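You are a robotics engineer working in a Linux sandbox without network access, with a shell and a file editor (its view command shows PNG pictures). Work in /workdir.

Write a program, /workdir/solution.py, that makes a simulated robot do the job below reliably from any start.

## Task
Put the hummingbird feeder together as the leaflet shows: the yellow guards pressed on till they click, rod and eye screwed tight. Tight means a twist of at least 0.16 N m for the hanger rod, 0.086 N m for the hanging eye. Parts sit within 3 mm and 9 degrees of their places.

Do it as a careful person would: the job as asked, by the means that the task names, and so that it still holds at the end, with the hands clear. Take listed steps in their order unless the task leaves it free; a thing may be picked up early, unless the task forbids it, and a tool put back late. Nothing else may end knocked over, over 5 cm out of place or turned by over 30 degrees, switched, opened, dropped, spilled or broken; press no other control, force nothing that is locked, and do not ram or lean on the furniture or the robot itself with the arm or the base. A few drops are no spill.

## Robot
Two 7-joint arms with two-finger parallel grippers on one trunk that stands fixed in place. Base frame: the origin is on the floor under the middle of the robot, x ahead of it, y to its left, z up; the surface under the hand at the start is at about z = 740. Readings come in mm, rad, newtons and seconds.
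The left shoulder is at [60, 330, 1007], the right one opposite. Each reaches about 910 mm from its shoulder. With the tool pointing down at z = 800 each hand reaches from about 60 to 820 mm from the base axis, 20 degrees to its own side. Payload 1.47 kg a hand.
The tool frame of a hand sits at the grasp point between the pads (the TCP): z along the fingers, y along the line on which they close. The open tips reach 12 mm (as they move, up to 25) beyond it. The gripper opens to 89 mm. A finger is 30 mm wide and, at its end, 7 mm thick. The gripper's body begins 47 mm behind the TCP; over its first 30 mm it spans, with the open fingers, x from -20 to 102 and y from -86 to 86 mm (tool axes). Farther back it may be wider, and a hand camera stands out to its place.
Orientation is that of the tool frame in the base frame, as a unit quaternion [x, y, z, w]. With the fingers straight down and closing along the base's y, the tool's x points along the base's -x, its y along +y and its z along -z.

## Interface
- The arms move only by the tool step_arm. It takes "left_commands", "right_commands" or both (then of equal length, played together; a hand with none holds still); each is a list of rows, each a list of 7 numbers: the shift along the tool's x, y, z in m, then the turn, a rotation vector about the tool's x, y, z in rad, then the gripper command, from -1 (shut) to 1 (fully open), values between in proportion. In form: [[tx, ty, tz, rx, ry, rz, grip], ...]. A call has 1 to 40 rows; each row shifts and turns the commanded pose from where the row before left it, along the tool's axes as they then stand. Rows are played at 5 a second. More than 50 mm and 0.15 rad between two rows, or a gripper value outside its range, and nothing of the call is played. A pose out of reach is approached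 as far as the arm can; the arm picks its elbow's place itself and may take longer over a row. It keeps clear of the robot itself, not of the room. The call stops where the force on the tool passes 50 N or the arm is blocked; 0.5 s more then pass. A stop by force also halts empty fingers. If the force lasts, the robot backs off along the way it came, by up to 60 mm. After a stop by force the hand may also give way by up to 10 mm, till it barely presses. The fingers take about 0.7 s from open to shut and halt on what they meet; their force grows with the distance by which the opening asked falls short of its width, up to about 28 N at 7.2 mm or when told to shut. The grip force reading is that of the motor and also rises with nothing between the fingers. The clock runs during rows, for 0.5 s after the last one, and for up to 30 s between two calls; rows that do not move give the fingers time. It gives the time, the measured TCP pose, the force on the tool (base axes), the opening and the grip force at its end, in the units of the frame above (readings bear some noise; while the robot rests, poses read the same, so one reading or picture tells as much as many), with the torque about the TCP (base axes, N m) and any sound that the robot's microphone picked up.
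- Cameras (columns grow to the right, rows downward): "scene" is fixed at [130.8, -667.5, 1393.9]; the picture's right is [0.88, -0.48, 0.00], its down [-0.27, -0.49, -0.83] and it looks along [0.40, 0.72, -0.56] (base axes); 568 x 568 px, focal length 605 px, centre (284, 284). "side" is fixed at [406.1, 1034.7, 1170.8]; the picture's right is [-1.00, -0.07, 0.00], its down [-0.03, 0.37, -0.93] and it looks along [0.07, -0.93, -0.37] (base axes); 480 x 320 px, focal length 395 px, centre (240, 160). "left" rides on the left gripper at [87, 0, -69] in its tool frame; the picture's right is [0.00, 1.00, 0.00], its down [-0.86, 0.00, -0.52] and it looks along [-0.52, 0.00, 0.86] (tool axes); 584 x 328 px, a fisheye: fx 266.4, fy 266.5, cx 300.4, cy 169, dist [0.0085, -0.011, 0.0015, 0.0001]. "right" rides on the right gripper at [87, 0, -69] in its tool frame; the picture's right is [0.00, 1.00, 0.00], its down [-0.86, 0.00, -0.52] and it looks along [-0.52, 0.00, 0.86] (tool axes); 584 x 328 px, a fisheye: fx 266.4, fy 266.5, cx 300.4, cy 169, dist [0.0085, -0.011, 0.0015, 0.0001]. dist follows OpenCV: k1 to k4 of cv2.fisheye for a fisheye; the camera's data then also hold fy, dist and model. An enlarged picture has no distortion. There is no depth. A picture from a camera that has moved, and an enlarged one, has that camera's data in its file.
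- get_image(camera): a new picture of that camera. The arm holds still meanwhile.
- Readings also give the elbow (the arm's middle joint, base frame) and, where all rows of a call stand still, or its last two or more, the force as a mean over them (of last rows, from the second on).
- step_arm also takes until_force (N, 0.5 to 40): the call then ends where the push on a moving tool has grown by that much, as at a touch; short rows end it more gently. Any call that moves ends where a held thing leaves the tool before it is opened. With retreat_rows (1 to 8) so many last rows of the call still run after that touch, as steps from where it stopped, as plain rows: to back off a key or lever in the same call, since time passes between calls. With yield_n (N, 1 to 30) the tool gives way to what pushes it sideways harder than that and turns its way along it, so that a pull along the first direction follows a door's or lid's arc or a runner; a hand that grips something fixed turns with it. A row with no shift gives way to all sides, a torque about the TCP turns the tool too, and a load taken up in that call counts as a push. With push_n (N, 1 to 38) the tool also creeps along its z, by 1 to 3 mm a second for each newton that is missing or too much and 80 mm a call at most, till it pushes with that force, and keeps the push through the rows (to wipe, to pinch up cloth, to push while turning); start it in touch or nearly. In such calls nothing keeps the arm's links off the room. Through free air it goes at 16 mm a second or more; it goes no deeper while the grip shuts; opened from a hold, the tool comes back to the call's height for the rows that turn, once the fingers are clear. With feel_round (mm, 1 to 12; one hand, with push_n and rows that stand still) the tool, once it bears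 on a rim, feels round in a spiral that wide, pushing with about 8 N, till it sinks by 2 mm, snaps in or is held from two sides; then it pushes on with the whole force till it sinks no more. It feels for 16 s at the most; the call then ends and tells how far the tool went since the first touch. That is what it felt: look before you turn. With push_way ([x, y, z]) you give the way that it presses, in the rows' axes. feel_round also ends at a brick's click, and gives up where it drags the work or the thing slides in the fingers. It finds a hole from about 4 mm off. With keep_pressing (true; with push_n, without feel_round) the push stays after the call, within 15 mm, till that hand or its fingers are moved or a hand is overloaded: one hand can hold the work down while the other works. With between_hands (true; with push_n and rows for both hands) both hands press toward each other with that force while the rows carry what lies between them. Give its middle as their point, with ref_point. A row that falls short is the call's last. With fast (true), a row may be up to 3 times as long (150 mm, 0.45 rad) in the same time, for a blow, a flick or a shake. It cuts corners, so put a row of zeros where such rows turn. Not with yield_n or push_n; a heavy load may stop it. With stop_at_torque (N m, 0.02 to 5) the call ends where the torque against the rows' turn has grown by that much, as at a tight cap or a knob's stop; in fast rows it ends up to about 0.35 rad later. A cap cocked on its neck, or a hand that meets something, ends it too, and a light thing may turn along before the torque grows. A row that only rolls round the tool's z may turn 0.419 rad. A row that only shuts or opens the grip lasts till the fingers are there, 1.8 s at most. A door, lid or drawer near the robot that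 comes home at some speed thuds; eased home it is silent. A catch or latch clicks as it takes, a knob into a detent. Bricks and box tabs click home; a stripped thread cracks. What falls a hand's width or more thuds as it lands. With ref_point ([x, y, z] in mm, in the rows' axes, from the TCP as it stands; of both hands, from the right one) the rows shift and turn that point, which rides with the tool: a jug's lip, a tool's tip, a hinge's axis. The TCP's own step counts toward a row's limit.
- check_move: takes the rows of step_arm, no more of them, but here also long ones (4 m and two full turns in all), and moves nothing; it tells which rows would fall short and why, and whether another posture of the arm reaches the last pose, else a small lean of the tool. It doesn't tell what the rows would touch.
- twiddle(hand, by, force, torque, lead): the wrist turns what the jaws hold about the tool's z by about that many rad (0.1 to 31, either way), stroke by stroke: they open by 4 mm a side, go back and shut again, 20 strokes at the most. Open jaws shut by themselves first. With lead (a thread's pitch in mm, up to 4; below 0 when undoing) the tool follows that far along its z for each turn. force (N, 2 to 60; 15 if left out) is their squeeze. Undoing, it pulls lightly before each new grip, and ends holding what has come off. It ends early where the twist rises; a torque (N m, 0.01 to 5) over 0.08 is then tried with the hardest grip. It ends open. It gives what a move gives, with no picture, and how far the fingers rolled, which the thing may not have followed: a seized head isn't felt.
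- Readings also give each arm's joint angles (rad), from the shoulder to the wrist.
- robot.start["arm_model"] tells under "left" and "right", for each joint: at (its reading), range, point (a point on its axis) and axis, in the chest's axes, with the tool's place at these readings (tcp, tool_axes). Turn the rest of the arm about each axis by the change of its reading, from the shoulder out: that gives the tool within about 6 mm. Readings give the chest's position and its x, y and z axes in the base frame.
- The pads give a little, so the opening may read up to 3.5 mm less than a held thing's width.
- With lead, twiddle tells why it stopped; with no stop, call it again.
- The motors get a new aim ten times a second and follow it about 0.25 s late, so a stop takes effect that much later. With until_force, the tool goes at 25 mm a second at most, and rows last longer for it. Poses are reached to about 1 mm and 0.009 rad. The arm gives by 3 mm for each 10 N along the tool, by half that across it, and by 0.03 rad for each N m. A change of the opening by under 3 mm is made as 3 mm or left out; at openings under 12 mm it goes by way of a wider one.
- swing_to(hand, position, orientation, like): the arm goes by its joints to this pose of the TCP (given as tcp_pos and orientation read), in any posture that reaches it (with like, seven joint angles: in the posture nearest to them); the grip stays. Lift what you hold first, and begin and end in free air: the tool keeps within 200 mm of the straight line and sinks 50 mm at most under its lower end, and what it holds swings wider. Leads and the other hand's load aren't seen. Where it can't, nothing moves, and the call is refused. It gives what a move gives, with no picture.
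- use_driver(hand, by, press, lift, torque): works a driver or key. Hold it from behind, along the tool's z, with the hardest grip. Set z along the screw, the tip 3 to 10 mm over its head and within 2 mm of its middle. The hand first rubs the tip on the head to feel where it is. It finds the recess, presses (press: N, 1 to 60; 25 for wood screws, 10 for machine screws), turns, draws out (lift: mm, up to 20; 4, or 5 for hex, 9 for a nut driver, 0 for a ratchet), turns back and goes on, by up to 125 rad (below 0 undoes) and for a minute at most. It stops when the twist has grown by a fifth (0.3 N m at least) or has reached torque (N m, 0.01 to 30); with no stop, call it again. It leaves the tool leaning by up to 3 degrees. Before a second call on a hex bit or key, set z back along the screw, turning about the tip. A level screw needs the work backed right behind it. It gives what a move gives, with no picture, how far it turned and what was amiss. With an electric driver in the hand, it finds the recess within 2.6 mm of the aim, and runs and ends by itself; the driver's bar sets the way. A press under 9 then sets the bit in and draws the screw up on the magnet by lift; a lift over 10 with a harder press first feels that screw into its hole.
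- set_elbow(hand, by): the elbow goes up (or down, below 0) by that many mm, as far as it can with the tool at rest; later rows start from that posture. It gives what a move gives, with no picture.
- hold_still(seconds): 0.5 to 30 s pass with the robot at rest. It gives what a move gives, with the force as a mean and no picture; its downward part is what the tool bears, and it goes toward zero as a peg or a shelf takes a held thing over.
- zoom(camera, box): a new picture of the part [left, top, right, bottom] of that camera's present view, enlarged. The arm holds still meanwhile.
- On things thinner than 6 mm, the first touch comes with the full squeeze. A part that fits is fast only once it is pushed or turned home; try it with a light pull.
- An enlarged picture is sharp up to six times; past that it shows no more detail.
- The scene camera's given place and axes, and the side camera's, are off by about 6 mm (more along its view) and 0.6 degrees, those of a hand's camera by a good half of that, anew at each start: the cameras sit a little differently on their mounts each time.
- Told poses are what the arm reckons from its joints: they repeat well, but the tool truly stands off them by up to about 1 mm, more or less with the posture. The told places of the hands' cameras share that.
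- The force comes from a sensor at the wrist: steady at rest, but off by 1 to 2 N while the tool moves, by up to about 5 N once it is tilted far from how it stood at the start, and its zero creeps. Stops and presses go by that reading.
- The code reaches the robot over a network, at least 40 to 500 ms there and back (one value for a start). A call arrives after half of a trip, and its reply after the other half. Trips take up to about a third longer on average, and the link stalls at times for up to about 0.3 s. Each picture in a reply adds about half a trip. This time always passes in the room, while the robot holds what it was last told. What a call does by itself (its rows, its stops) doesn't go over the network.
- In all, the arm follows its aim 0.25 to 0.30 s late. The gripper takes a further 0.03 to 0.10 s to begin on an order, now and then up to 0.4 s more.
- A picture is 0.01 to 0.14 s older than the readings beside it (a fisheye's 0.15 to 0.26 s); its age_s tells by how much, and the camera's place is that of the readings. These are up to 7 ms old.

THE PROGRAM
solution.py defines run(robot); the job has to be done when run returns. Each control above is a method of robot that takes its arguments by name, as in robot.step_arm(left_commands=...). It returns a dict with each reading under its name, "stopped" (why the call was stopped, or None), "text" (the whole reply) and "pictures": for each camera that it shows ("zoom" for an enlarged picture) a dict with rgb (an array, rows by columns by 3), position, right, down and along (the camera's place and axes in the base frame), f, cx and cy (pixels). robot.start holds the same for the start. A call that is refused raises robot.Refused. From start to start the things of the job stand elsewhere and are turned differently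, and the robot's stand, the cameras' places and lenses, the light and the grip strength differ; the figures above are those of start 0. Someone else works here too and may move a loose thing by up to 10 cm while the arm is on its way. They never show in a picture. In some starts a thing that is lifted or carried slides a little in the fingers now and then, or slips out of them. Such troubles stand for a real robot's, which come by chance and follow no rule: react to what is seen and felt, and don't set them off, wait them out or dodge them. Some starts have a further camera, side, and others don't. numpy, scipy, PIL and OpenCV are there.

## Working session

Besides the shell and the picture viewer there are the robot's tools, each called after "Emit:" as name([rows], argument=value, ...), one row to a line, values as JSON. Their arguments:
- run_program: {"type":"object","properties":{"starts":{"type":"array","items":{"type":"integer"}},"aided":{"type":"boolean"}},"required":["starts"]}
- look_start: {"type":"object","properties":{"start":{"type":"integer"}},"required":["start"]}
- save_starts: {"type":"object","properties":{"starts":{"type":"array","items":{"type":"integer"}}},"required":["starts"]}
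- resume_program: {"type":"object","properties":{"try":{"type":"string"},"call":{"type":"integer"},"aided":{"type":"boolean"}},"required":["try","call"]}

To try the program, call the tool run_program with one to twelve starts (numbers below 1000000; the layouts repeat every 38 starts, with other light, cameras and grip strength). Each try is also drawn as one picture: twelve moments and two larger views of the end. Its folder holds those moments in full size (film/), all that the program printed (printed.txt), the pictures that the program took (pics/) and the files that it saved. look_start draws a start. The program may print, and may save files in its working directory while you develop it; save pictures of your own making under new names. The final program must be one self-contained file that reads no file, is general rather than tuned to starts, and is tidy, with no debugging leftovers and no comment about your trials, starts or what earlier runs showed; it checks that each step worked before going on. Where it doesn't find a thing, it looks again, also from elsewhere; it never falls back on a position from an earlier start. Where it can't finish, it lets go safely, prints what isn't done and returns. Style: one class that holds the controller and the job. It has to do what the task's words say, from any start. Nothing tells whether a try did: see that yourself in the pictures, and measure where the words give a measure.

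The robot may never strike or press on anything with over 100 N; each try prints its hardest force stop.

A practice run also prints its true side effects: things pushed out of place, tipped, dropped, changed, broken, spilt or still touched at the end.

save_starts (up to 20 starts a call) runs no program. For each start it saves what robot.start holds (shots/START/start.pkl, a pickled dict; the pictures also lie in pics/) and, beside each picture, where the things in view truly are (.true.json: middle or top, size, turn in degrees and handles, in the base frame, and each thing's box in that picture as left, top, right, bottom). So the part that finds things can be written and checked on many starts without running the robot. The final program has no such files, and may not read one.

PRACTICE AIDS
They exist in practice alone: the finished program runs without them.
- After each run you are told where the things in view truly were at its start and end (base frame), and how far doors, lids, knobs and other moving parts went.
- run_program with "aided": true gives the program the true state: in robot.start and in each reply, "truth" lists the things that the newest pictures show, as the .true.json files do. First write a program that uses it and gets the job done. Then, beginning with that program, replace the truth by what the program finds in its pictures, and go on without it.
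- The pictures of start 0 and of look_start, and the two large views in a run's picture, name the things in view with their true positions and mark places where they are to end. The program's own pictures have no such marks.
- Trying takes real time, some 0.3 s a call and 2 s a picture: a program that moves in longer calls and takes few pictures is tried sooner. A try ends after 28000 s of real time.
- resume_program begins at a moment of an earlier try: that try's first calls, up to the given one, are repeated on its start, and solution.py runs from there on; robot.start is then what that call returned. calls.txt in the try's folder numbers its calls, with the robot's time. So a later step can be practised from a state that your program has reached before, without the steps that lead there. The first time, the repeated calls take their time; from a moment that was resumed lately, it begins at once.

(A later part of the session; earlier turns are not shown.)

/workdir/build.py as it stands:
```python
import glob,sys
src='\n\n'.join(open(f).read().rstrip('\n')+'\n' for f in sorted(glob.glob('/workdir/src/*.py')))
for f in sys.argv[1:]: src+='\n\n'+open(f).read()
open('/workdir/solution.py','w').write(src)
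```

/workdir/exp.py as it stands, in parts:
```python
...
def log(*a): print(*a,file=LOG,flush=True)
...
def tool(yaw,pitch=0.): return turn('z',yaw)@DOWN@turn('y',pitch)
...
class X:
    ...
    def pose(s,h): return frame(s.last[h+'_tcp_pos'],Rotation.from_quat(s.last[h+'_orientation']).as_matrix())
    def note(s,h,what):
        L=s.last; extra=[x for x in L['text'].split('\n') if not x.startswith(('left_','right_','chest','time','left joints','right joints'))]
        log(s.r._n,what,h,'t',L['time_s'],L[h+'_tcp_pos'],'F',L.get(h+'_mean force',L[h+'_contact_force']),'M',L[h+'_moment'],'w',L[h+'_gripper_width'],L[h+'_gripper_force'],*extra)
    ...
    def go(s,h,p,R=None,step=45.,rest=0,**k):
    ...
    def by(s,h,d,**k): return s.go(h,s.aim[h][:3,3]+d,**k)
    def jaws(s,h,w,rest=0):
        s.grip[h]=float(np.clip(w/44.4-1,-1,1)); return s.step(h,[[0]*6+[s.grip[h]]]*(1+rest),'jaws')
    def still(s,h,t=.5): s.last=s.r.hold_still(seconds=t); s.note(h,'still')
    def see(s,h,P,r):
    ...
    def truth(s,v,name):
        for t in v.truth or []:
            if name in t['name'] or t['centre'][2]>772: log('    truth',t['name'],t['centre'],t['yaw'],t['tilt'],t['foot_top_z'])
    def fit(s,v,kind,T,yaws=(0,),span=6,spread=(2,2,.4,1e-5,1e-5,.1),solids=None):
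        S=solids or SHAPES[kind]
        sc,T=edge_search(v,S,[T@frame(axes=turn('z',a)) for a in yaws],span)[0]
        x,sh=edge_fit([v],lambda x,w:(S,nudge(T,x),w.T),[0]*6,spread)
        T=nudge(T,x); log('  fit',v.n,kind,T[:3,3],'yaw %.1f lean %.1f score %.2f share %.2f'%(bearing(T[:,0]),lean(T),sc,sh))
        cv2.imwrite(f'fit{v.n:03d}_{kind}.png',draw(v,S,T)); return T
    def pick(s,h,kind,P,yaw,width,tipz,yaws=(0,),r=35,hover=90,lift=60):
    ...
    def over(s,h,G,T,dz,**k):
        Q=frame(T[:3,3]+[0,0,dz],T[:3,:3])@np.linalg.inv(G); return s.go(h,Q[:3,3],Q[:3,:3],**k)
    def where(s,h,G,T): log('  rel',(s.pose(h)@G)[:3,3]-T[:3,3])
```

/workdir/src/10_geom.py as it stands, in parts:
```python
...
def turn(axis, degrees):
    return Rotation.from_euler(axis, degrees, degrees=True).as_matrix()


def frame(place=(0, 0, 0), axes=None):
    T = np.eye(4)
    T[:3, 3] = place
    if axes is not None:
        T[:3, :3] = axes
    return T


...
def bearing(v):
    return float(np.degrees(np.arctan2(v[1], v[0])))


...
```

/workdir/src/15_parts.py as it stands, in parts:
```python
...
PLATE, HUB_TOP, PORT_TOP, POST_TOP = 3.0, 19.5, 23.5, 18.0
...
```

View /workdir/v/a.png

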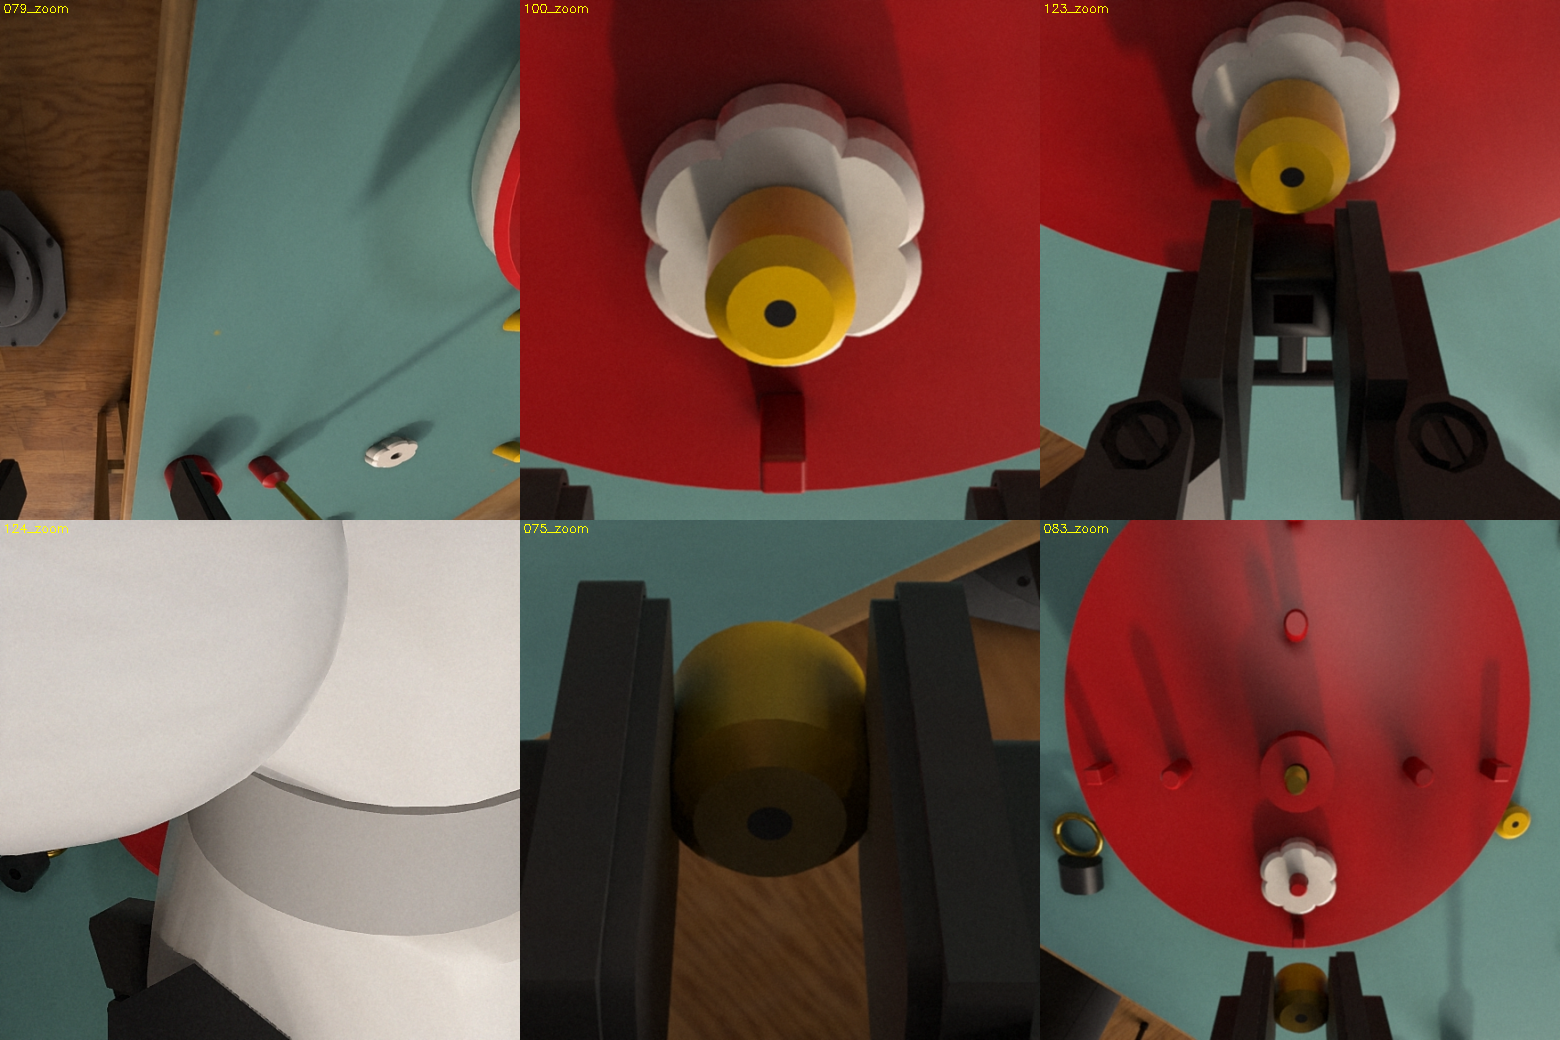

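View /workdir/start0/pics/000_scene.png

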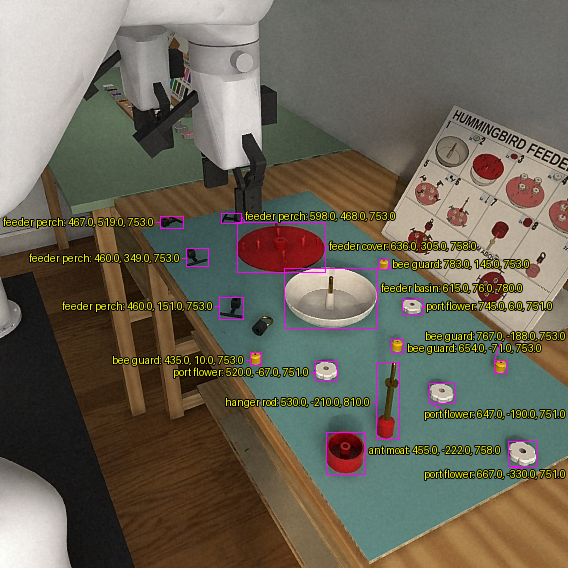

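```bash
cd /workdir; tail -45 runs/007_start0/calls.txt | cut -c1-150; python3 -c "
import pickle,numpy as np
np.set_printoptions(precision=2,suppress=True)
print(pickle.load(open('runs/007_start0/state.pkl','rb')))"; ls v | tail -60
```

```text
58 86.4 s step_arm
59 87.4 s step_arm
60 89.3 s step_arm
61 89.4 s zoom
62 92.5 s step_arm
63 94.6 s step_arm
64 94.7 s zoom
65 97.6 s step_arm
66 100.1 s step_arm
67 100.2 s zoom
68 102.1 s step_arm
69 103.7 s step_arm
70 105.0 s step_arm
71 106.2 s step_arm
72 107.5 s step_arm
73 108.7 s step_arm
74 110.0 s step_arm
75 111.2 s step_arm
76 112.5 s step_arm
77 113.7 s step_arm
78 115.0 s step_arm
79 116.8 s step_arm
80 118.5 s step_arm
81 118.6 s zoom
82 119.6 s step_arm
83 121.2 s step_arm
84 122.3 s step_arm
85 124.1 s step_arm
86 124.3 s zoom
87 125.5 s step_arm
88 126.7 s step_arm
89 128.0 s step_arm
90 129.8 s step_arm
91 129.9 s zoom
92 131.1 s step_arm
93 133.4 s step_arm
94 133.5 s zoom
95 135.3 s step_arm
96 138.6 s step_arm
97 139.8 s step_arm
98 141.1 s step_arm
99 142.4 s step_arm
100 143.6 s step_arm
101 143.8 s zoom
102 144.0 s zoom
{'B': array([[  1.  ,  -0.  ,  -0.  , 600.56],
       [  0.  ,   1.  ,  -0.  ,  30.46],
       [  0.  ,   0.  ,   1.  , 745.92],
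       [  0.  ,   0.  ,   0.  ,   1.  ]]), 'C': array([[ -0.71,  -0.7 ,  -0.  , 602.08],
       [  0.7 ,  -0.71,  -0.  ,  29.87],
       [ -0.  ,  -0.  ,   1.  , 780.97],
       [  0.  ,   0.  ,   0.  ,   1.  ]]), 'G': array([[-1.  , -0.  , -0.01,  0.5 ],
       [-0.  ,  1.  ,  0.  ,  0.97],
       [ 0.01,  0.  , -1.  , 28.34],
       [ 0.  ,  0.  ,  0.  ,  1.  ]]), 'Q': array([[ -0.7 ,   0.71,   0.  , 547.28],
       [ -0.71,  -0.7 ,   0.  , -25.63],
       [  0.  ,   0.  ,   1.  , 783.97],
       [  0.  ,   0.  ,   0.  ,   1.  ]])}
a.png
b.png
```

```bash
cd /workdir; sed -i 's/^PLATE, HUB_TOP, PORT_TOP, POST_TOP = .*/PLATE, HUB_TOP, PORT_TOP, POST_TOP = 3.0, 19.5, 23.5, 18.0/' src/15_parts.py
cat > e2.py <<'E'
def run(robot):
    x=X(robot); h='left'; x.grip[h]=-1
    S=pickle.load(open('/workdir/runs/007_start0/state.pkl','rb')); C=S['C']
    x.jaws(h,30); x.by(h,[0,0,60],rest=3)
    v=x.see(h,S['Q'][:3,3],45); x.truth(v,'perch')
    x.jaws(h,0)
    x.go(h,[567.8,-4.2,812+25+8],step=15,rest=1)
    x.by(h,[0,0,-10],step=2,until_force=3)
    x.by(h,[0,0,-30],step=1.5,until_force=30)
    x.still(h)
    x.by(h,[0,0,60],rest=3); x.jaws(h,40)
    v=x.see(h,np.array([568,-4,800.]),45); x.truth(v,'guard')
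    x.go(h,[500,100,950]); x.go(h,[400,350,1000],tool(170))
    h='right'
    G=x.pick(h,'rod',[530,-210,746],190,6,99,r=60,hover=200,lift=90)
    pickle.dump(G,open('G.pkl','wb'))
    x.go(h,[560,20,980],tool(215),rest=3)
    v=x.see(h,C[:3,3]+[0,0,10],95); C=x.fit(v,'cover',C,span=4)
    T=frame(C[:3,3]+[0,0,HUB_TOP],(x.pose(h)@G)[:3,:3]); T[:3,:3]=turn('z',bearing(T[:,0]))
    x.over(h,G,T,18,step=15,rest=2); x.where(h,G,T)
    v=x.see(h,T[:3,3]+[0,0,20],40)
    x.over(h,G,T,-3,step=1,until_force=3); x.where(h,G,T)
    v=x.see(h,T[:3,3]+[0,0,20],40); x.truth(v,'rod')
    pickle.dump(dict(G=G,T=T,C=C),open('state.pkl','wb'))
    for i in range(3):
        x.last=robot.twiddle(hand=h,by=6.3,force=20,torque=.2,lead=1.25); x.note(h,'twiddle')
        v=x.see(h,T[:3,3]+[0,0,20],100); x.truth(v,'rod')
E
python3 build.py exp.py e2.py
```

```text
(no output)
```

Emit:
resume_program(try="007_start0", call=100, aided=true)

```text
start 0: the program ran to its end; ended at 264 s after 35 calls; force stops 0; side effects: none; picture: runs/008_start0/film.png
truly, at the start (base frame, mm): feeder basin middle [615.0, 76.0, 780.0], turned 96.0 degrees; feeder cover middle [636.0, 305.0, 758.0], turned 159.0 degrees; port flower middle [520.0, -67.0, 751.0], turned -20.0 degrees; feeder perch middle [467.0, 519.0, 753.0], turned 20.0 degrees; port flower middle [647.0, -190.0, 751.0], turned -33.0 degrees; feeder perch middle [460.0, 151.0, 753.0], turned -132.0 degrees; port flower middle [745.0, 6.0, 751.0], turned -46.0 degrees; feeder perch middle [460.0, 349.0, 753.0], turned -88.0 degrees; port flower middle [667.0, -330.0, 751.0], turned -156.0 degrees; feeder perch middle [598.0, 468.0, 753.0], turned 142.0 degrees; ant moat middle [455.0, -222.0, 758.0],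 turned -100.0 degrees; bee guard middle [783.0, 145.0, 753.0], turned 19.0 degrees; bee guard middle [435.0, 10.0, 753.0], turned -48.0 degrees; bee guard middle [654.0, -71.0, 753.0], turned 92.0 degrees; bee guard middle [767.0, -188.0, 753.0], turned 157.0 degrees; hanger rod middle [530.0, -210.0, 810.0], turned 0.0 degrees
truly, at the end (base frame, mm): feeder basin middle [601.0, 33.0, 780.0], turned -8.0 degrees; feeder cover middle [600.0, 33.0, 794.0], turned 31.0 degrees; port flower middle [575.0, 73.0, 791.0], turned -88.0 degrees; feeder perch middle [467.0, 519.0, 753.0], turned 20.0 degrees; port flower middle [647.0, -190.0, 751.0], turned -33.0 degrees; feeder perch middle [553.0, 111.0, 794.0], turned 121.0 degrees; port flower middle [745.0, 6.0, 751.0], turned -46.0 degrees; feeder perch middle [460.0, 349.0, 753.0], turned -88.0 degrees; port flower middle [667.0, -330.0, 751.0], turned -156.0 degrees; feeder perch middle [598.0, 468.0, 753.0], turned 142.0 degrees; ant moat middle [455.0, -222.0, 758.0], turned -100.0 degrees; bee guard middle [783.0, 145.0, 753.0], turned 19.0 degrees; bee guard middle [576.0, 73.0, 804.0], turned -67.0 degrees; bee guard middle [654.0, -71.0, 753.0], turned 92.0 degrees; bee guard middle [767.0, -188.0, 753.0], turned 157.0 degrees; hanger rod middle [601.0, 33.0, 871.0], turned 31.0 degrees
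```

```bash
cd /workdir; cat runs/008_start0/log.txt | cut -c1-700 | grep -v "truth port\|truth bee guard \[\(783\|654\|767\)\|truth feeder perch \[4"; ls runs/008_start0 runs/008_start0/pics
```

```text
2 jaws left t 145.1 [546.2, -24.7, 820.8] F [0.04, 0.17, 1.07] M [0.0, 0.03, 0.0] w 30.4 0.1
3 go left t 146.7 [546.3, -24.7, 878.0] F [-0.2, 0.14, 0.65] M [-0.01, -0.02, 0.01] w 30.4 0.1
  resync [-0.2  0.2 -2.8]
    truth feeder basin [600.0, 31.0, 780.0] 96.0 0 [746.0, 814.0]
    truth feeder cover [600.0, 30.0, 794.0] 136.0 0 [782.0, 806.0]
    truth feeder perch [537.0, -35.0, 794.0] -135.0 0 [786.0, 801.0]
    truth feeder perch [598.0, 468.0, 753.0] 142.0 0 [746.0, 761.0]
    truth bee guard [568.0, -4.0, 805.0] 38.0 0 [798.0, 812.0]
    truth hanger rod [530.0, -210.0, 810.0] 0.0 0 [746.0, 875.0]
5 jaws left t 148.2 [546.3, -24.7, 877.9] F [-0.14, 0.12, 0.37] M [0.0, -0.02, 0.01] w 0.0 23.0
6 go left t 149.6 [568.0, -4.1, 844.7] F [0.1, 0.1, 0.5] M [-0.01, 0.02, 0.0] w 0.0 22.6
7 go{'until_force': 3} left t 151.6 [568.1, -4.5, 836.3] F [0.1, 0.1, 1.3] M [0.01, 0.02, 0.0] w 0.0 21.7 stopped in row 5 (left hand): the force on the tool changed by as much as was asked; the commanded pose now lies on the row's line, as far along as the tool got
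8 go{'until_force': 30} left t 155.1 [568.9, -5.1, 835.2] F [-1.1, 0.5, 4.0] M [0.07, 0.03, 0.01] w 0.0 22.3 heard: snap stopped in row 15 (left hand): the force on the tool changed by as much as was asked; the commanded pose now lies on the row's line, as far along as the tool got
9 still left t 156.2 [568.4, -4.9, 835.2] F [0.66, -0.34, 3.21] M [0.04, -0.01, -0.01] w 0.0 22.1
10 go left t 157.9 [567.9, -4.2, 894.4] F [-0.05, 0.04, 0.61] M [0.0, 0.01, 0.01] w 0.0 23.0
11 jaws left t 159.1 [567.9, -4.2, 894.3] F [0.13, 0.02, 0.55] M [0.0, 0.04, 0.0] w 40.0 0.1
    truth feeder basin [601.0, 30.0, 780.0] 96.0 0 [746.0, 814.0]
    truth feeder cover [600.0, 30.0, 794.0] 136.0 0 [782.0, 806.0]
    truth feeder perch [537.0, -35.0, 794.0] -134.0 0 [786.0, 801.0]
    truth bee guard [567.0, -4.0, 804.0] 38.0 0 [796.0, 811.0]
    truth hanger rod [530.0, -210.0, 810.0] 0.0 0 [746.0, 875.0]
13 go left t 161.6 [500.5, 99.1, 949.1] F [0.2, -0.1, 0.6] M [0.02, 0.04, 0.01] w 40.0 0.0
14 go left t 163.8 [400.6, 350.0, 997.4] F [0.3, -0.1, 0.7] M [0.02, 0.04, 0.01] w 40.0 0.1
  resync [ 0.6  0.  -2.6]
15 go right t 164.6 [329.5, -399.4, 1006.0] F [0.4, -0.1, -0.2] M [0.02, 0.06, -0.01] w 88.8 0.1
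16 go right t 166.8 [529.8, -209.9, 1005.9] F [-0.1, 0.0, 0.0] M [0.0, -0.01, -0.01] w 88.8 0.1
17 jaws right t 168.2 [529.8, -209.9, 1005.9] F [0.28, -0.24, 0.0] M [0.04, 0.07, 0.0] w 25.6 0.0
18 go right t 169.9 [530.0, -210.4, 946.2] F [0.58, -0.1, -0.28] M [0.02, 0.06, -0.01] w 25.6 0.1
  fit 19 rod [ 529.95 -211.06  746.  ] yaw 0.0 lean 0.0 score 0.72 share 0.81
20 go right t 171.2 [530.5, -210.8, 881.9] F [0.2, 0.0, 0.1] M [0.0, 0.02, -0.02] w 25.6 0.1
21 go right t 172.5 [530.1, -211.1, 869.9] F [0.3, -0.1, 0.1] M [0.01, 0.05, 0.0] w 25.6 0.1
22 jaws right t 173.7 [530.1, -211.2, 869.7] F [0.3, -0.13, 0.06] M [0.05, 0.04, -0.01] w 6.0 27.2
  G0 [ -0.11  -0.41 123.7 ]
23 go right t 175.8 [529.7, -210.9, 959.5] F [0.14, -0.31, -0.14] M [0.05, 0.04, 0.0] w 6.0 27.2
  fit 24 rod [ 529.65 -212.14  835.83] yaw 0.1 lean 0.2 score 0.78 share 0.74
  G [ -0.24   0.97 123.68]
25 go right t 178.5 [560.3, 20.1, 979.8] F [0.64, 0.19, -0.31] M [0.03, 0.06, 0.0] w 6.0 27.1
  fit 26 cover [599.97  28.79 781.09] yaw 135.8 lean 0.0 score 0.55 share 0.76
27 go right t 180.7 [599.1, 29.7, 942.1] F [0.36, -0.03, -0.59] M [0.03, 0.02, 0.0] w 6.0 27.4
  rel [-0.05  0.13 17.84]
29 go{'until_force': 3} right t 184.1 [599.9, 30.2, 933.4] F [0.9, 0.1, 0.4] M [0.04, 0.0, 0.0] w 6.0 27.7 stopped in row 13 (right hand): the force on the tool changed by as much as was asked; the commanded pose now lies on the row's line, as far along as the tool got
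  rel [1.23 0.77 9.14]
    truth feeder basin [601.0, 30.0, 780.0] 97.0 0 [746.0, 815.0]
    truth feeder cover [600.0, 30.0, 794.0] 136.0 0 [782.0, 806.0]
    truth feeder perch [537.0, -35.0, 793.0] -134.0 0 [786.0, 801.0]
    truth bee guard [567.0, -4.0, 804.0] 38.0 0 [796.0, 811.0]
    truth hanger rod [600.0, 30.0, 874.0] 24.0 0 [810.0, 939.0]
31 twiddle right t 210.4 [596.8, 32.2, 932.2] F [0.34, -0.31, -0.06] M [0.04, 0.05, -0.01] w 12.7 0.1 fingers rolled: 6.301 strokes: 4
    truth feeder basin [599.0, 33.0, 780.0] 55.0 0 [746.0, 814.0]
    truth feeder cover [598.0, 33.0, 794.0] 94.0 0 [782.0, 806.0]
    truth feeder perch [508.0, 27.0, 794.0] -176.0 0 [786.0, 801.0]
    truth bee guard [551.0, 30.0, 804.0] -4.0 0 [796.0, 811.0]
    truth hanger rod [599.0, 33.0, 873.0] 27.0 0 [808.0, 937.0]
33 twiddle right t 237.5 [596.4, 31.7, 931.7] F [0.53, -0.36, 0.14] M [0.05, 0.07, 0.0] w 12.7 0.0 fingers rolled: 6.301 strokes: 4
    truth feeder basin [601.0, 34.0, 780.0] 9.0 0 [746.0, 814.0]
    truth feeder cover [600.0, 35.0, 794.0] 49.0 0 [782.0, 806.0]
    truth feeder perch [532.0, 95.0, 794.0] 139.0 0 [786.0, 801.0]
    truth bee guard [565.0, 66.0, 804.0] -49.0 0 [796.0, 811.0]
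    truth hanger rod [601.0, 34.0, 872.0] 30.0 0 [807.0, 936.0]
35 twiddle right t 263.9 [599.7, 32.6, 932.7] F [0.47, -0.4, -0.08] M [0.03, 0.07, 0.01] w 12.7 0.0 fingers rolled: 6.301 strokes: 4
    truth feeder basin [601.0, 33.0, 780.0] -8.0 0 [746.0, 814.0]
    truth feeder cover [600.0, 33.0, 794.0] 31.0 0 [782.0, 806.0]
    truth feeder perch [553.0, 111.0, 794.0] 121.0 0 [786.0, 801.0]
    truth bee guard [576.0, 73.0, 804.0] -67.0 0 [796.0, 811.0]
    truth hanger rod [601.0, 33.0, 871.0] 31.0 0 [806.0, 935.0]
runs/008_start0:
G.pkl
calls.txt
film
film.png
fit019_rod.png
fit024_rod.png
fit026_cover.png
log.txt
pics
printed.txt
solution.py
state.pkl

runs/008_start0/pics:
127_zoom.json
127_zoom.png
136_zoom.json
136_zoom.png
144_zoom.json
144_zoom.png
150_zoom.json
150_zoom.png
152_zoom.json
152_zoom.png
154_zoom.json
154_zoom.png
157_zoom.json
157_zoom.png
160_zoom.json
160_zoom.png
163_zoom.json
163_zoom.png
166_zoom.json
166_zoom.png
```

View /workdir/runs/008_start0/film.png

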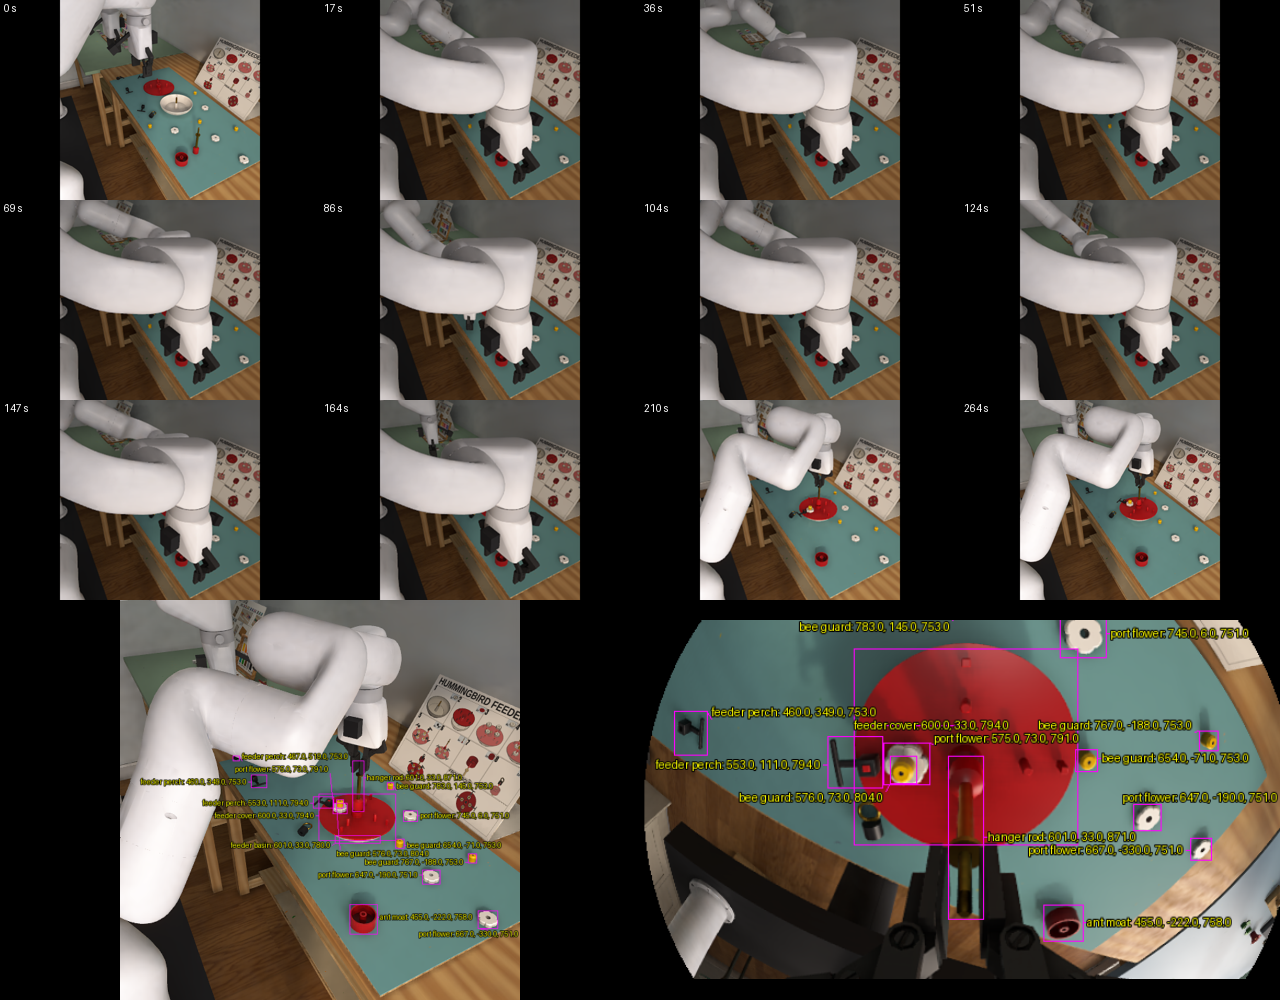

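```bash
cd /workdir
cat > e3.py <<'E'
def run(robot):
    t0=time.time()
    x=X(robot); out=[]
    def cam_at(h,p,yaw=180,pitch=31):
        R=tool(yaw,pitch); return x.go(h,np.array(p)-R@[87,0,-69],R,rest=3)
    def shot(h):
        L=robot.get_image(camera=h); out.append(dict(hand=h,pic=L['pictures'][h],tool=x.pose(h),other=x.pose('left' if h=='right' else 'right'),last={k:v for k,v in x.last.items() if k!='pictures'},truth=L.get('truth')))
    log(tool(180,31)[:,2], tool(180,-31)[:,2])
    p=31 if tool(180,31)[0,2]>0 else -31
    x.go('right',[390,-330,1060]); x.go('left',[390,330,1060])
    cam_at('left',[600,300,1080],180,p); shot('left')
    cam_at('right',[600,-300,1080],180,p); shot('right')
    cam_at('right',[600,-30,1080],180,p); shot('right')
    x.go('right',[600,-250,860+60],tool(190),rest=3); shot('right')
    x.go('left',[520,300,850],tool(170),rest=3); shot('left')
    pickle.dump(out,open('out.pkl','wb')); log('real',t0,time.time())
E
python3 build.py exp.py e3.py
```

```text
(no output)
```

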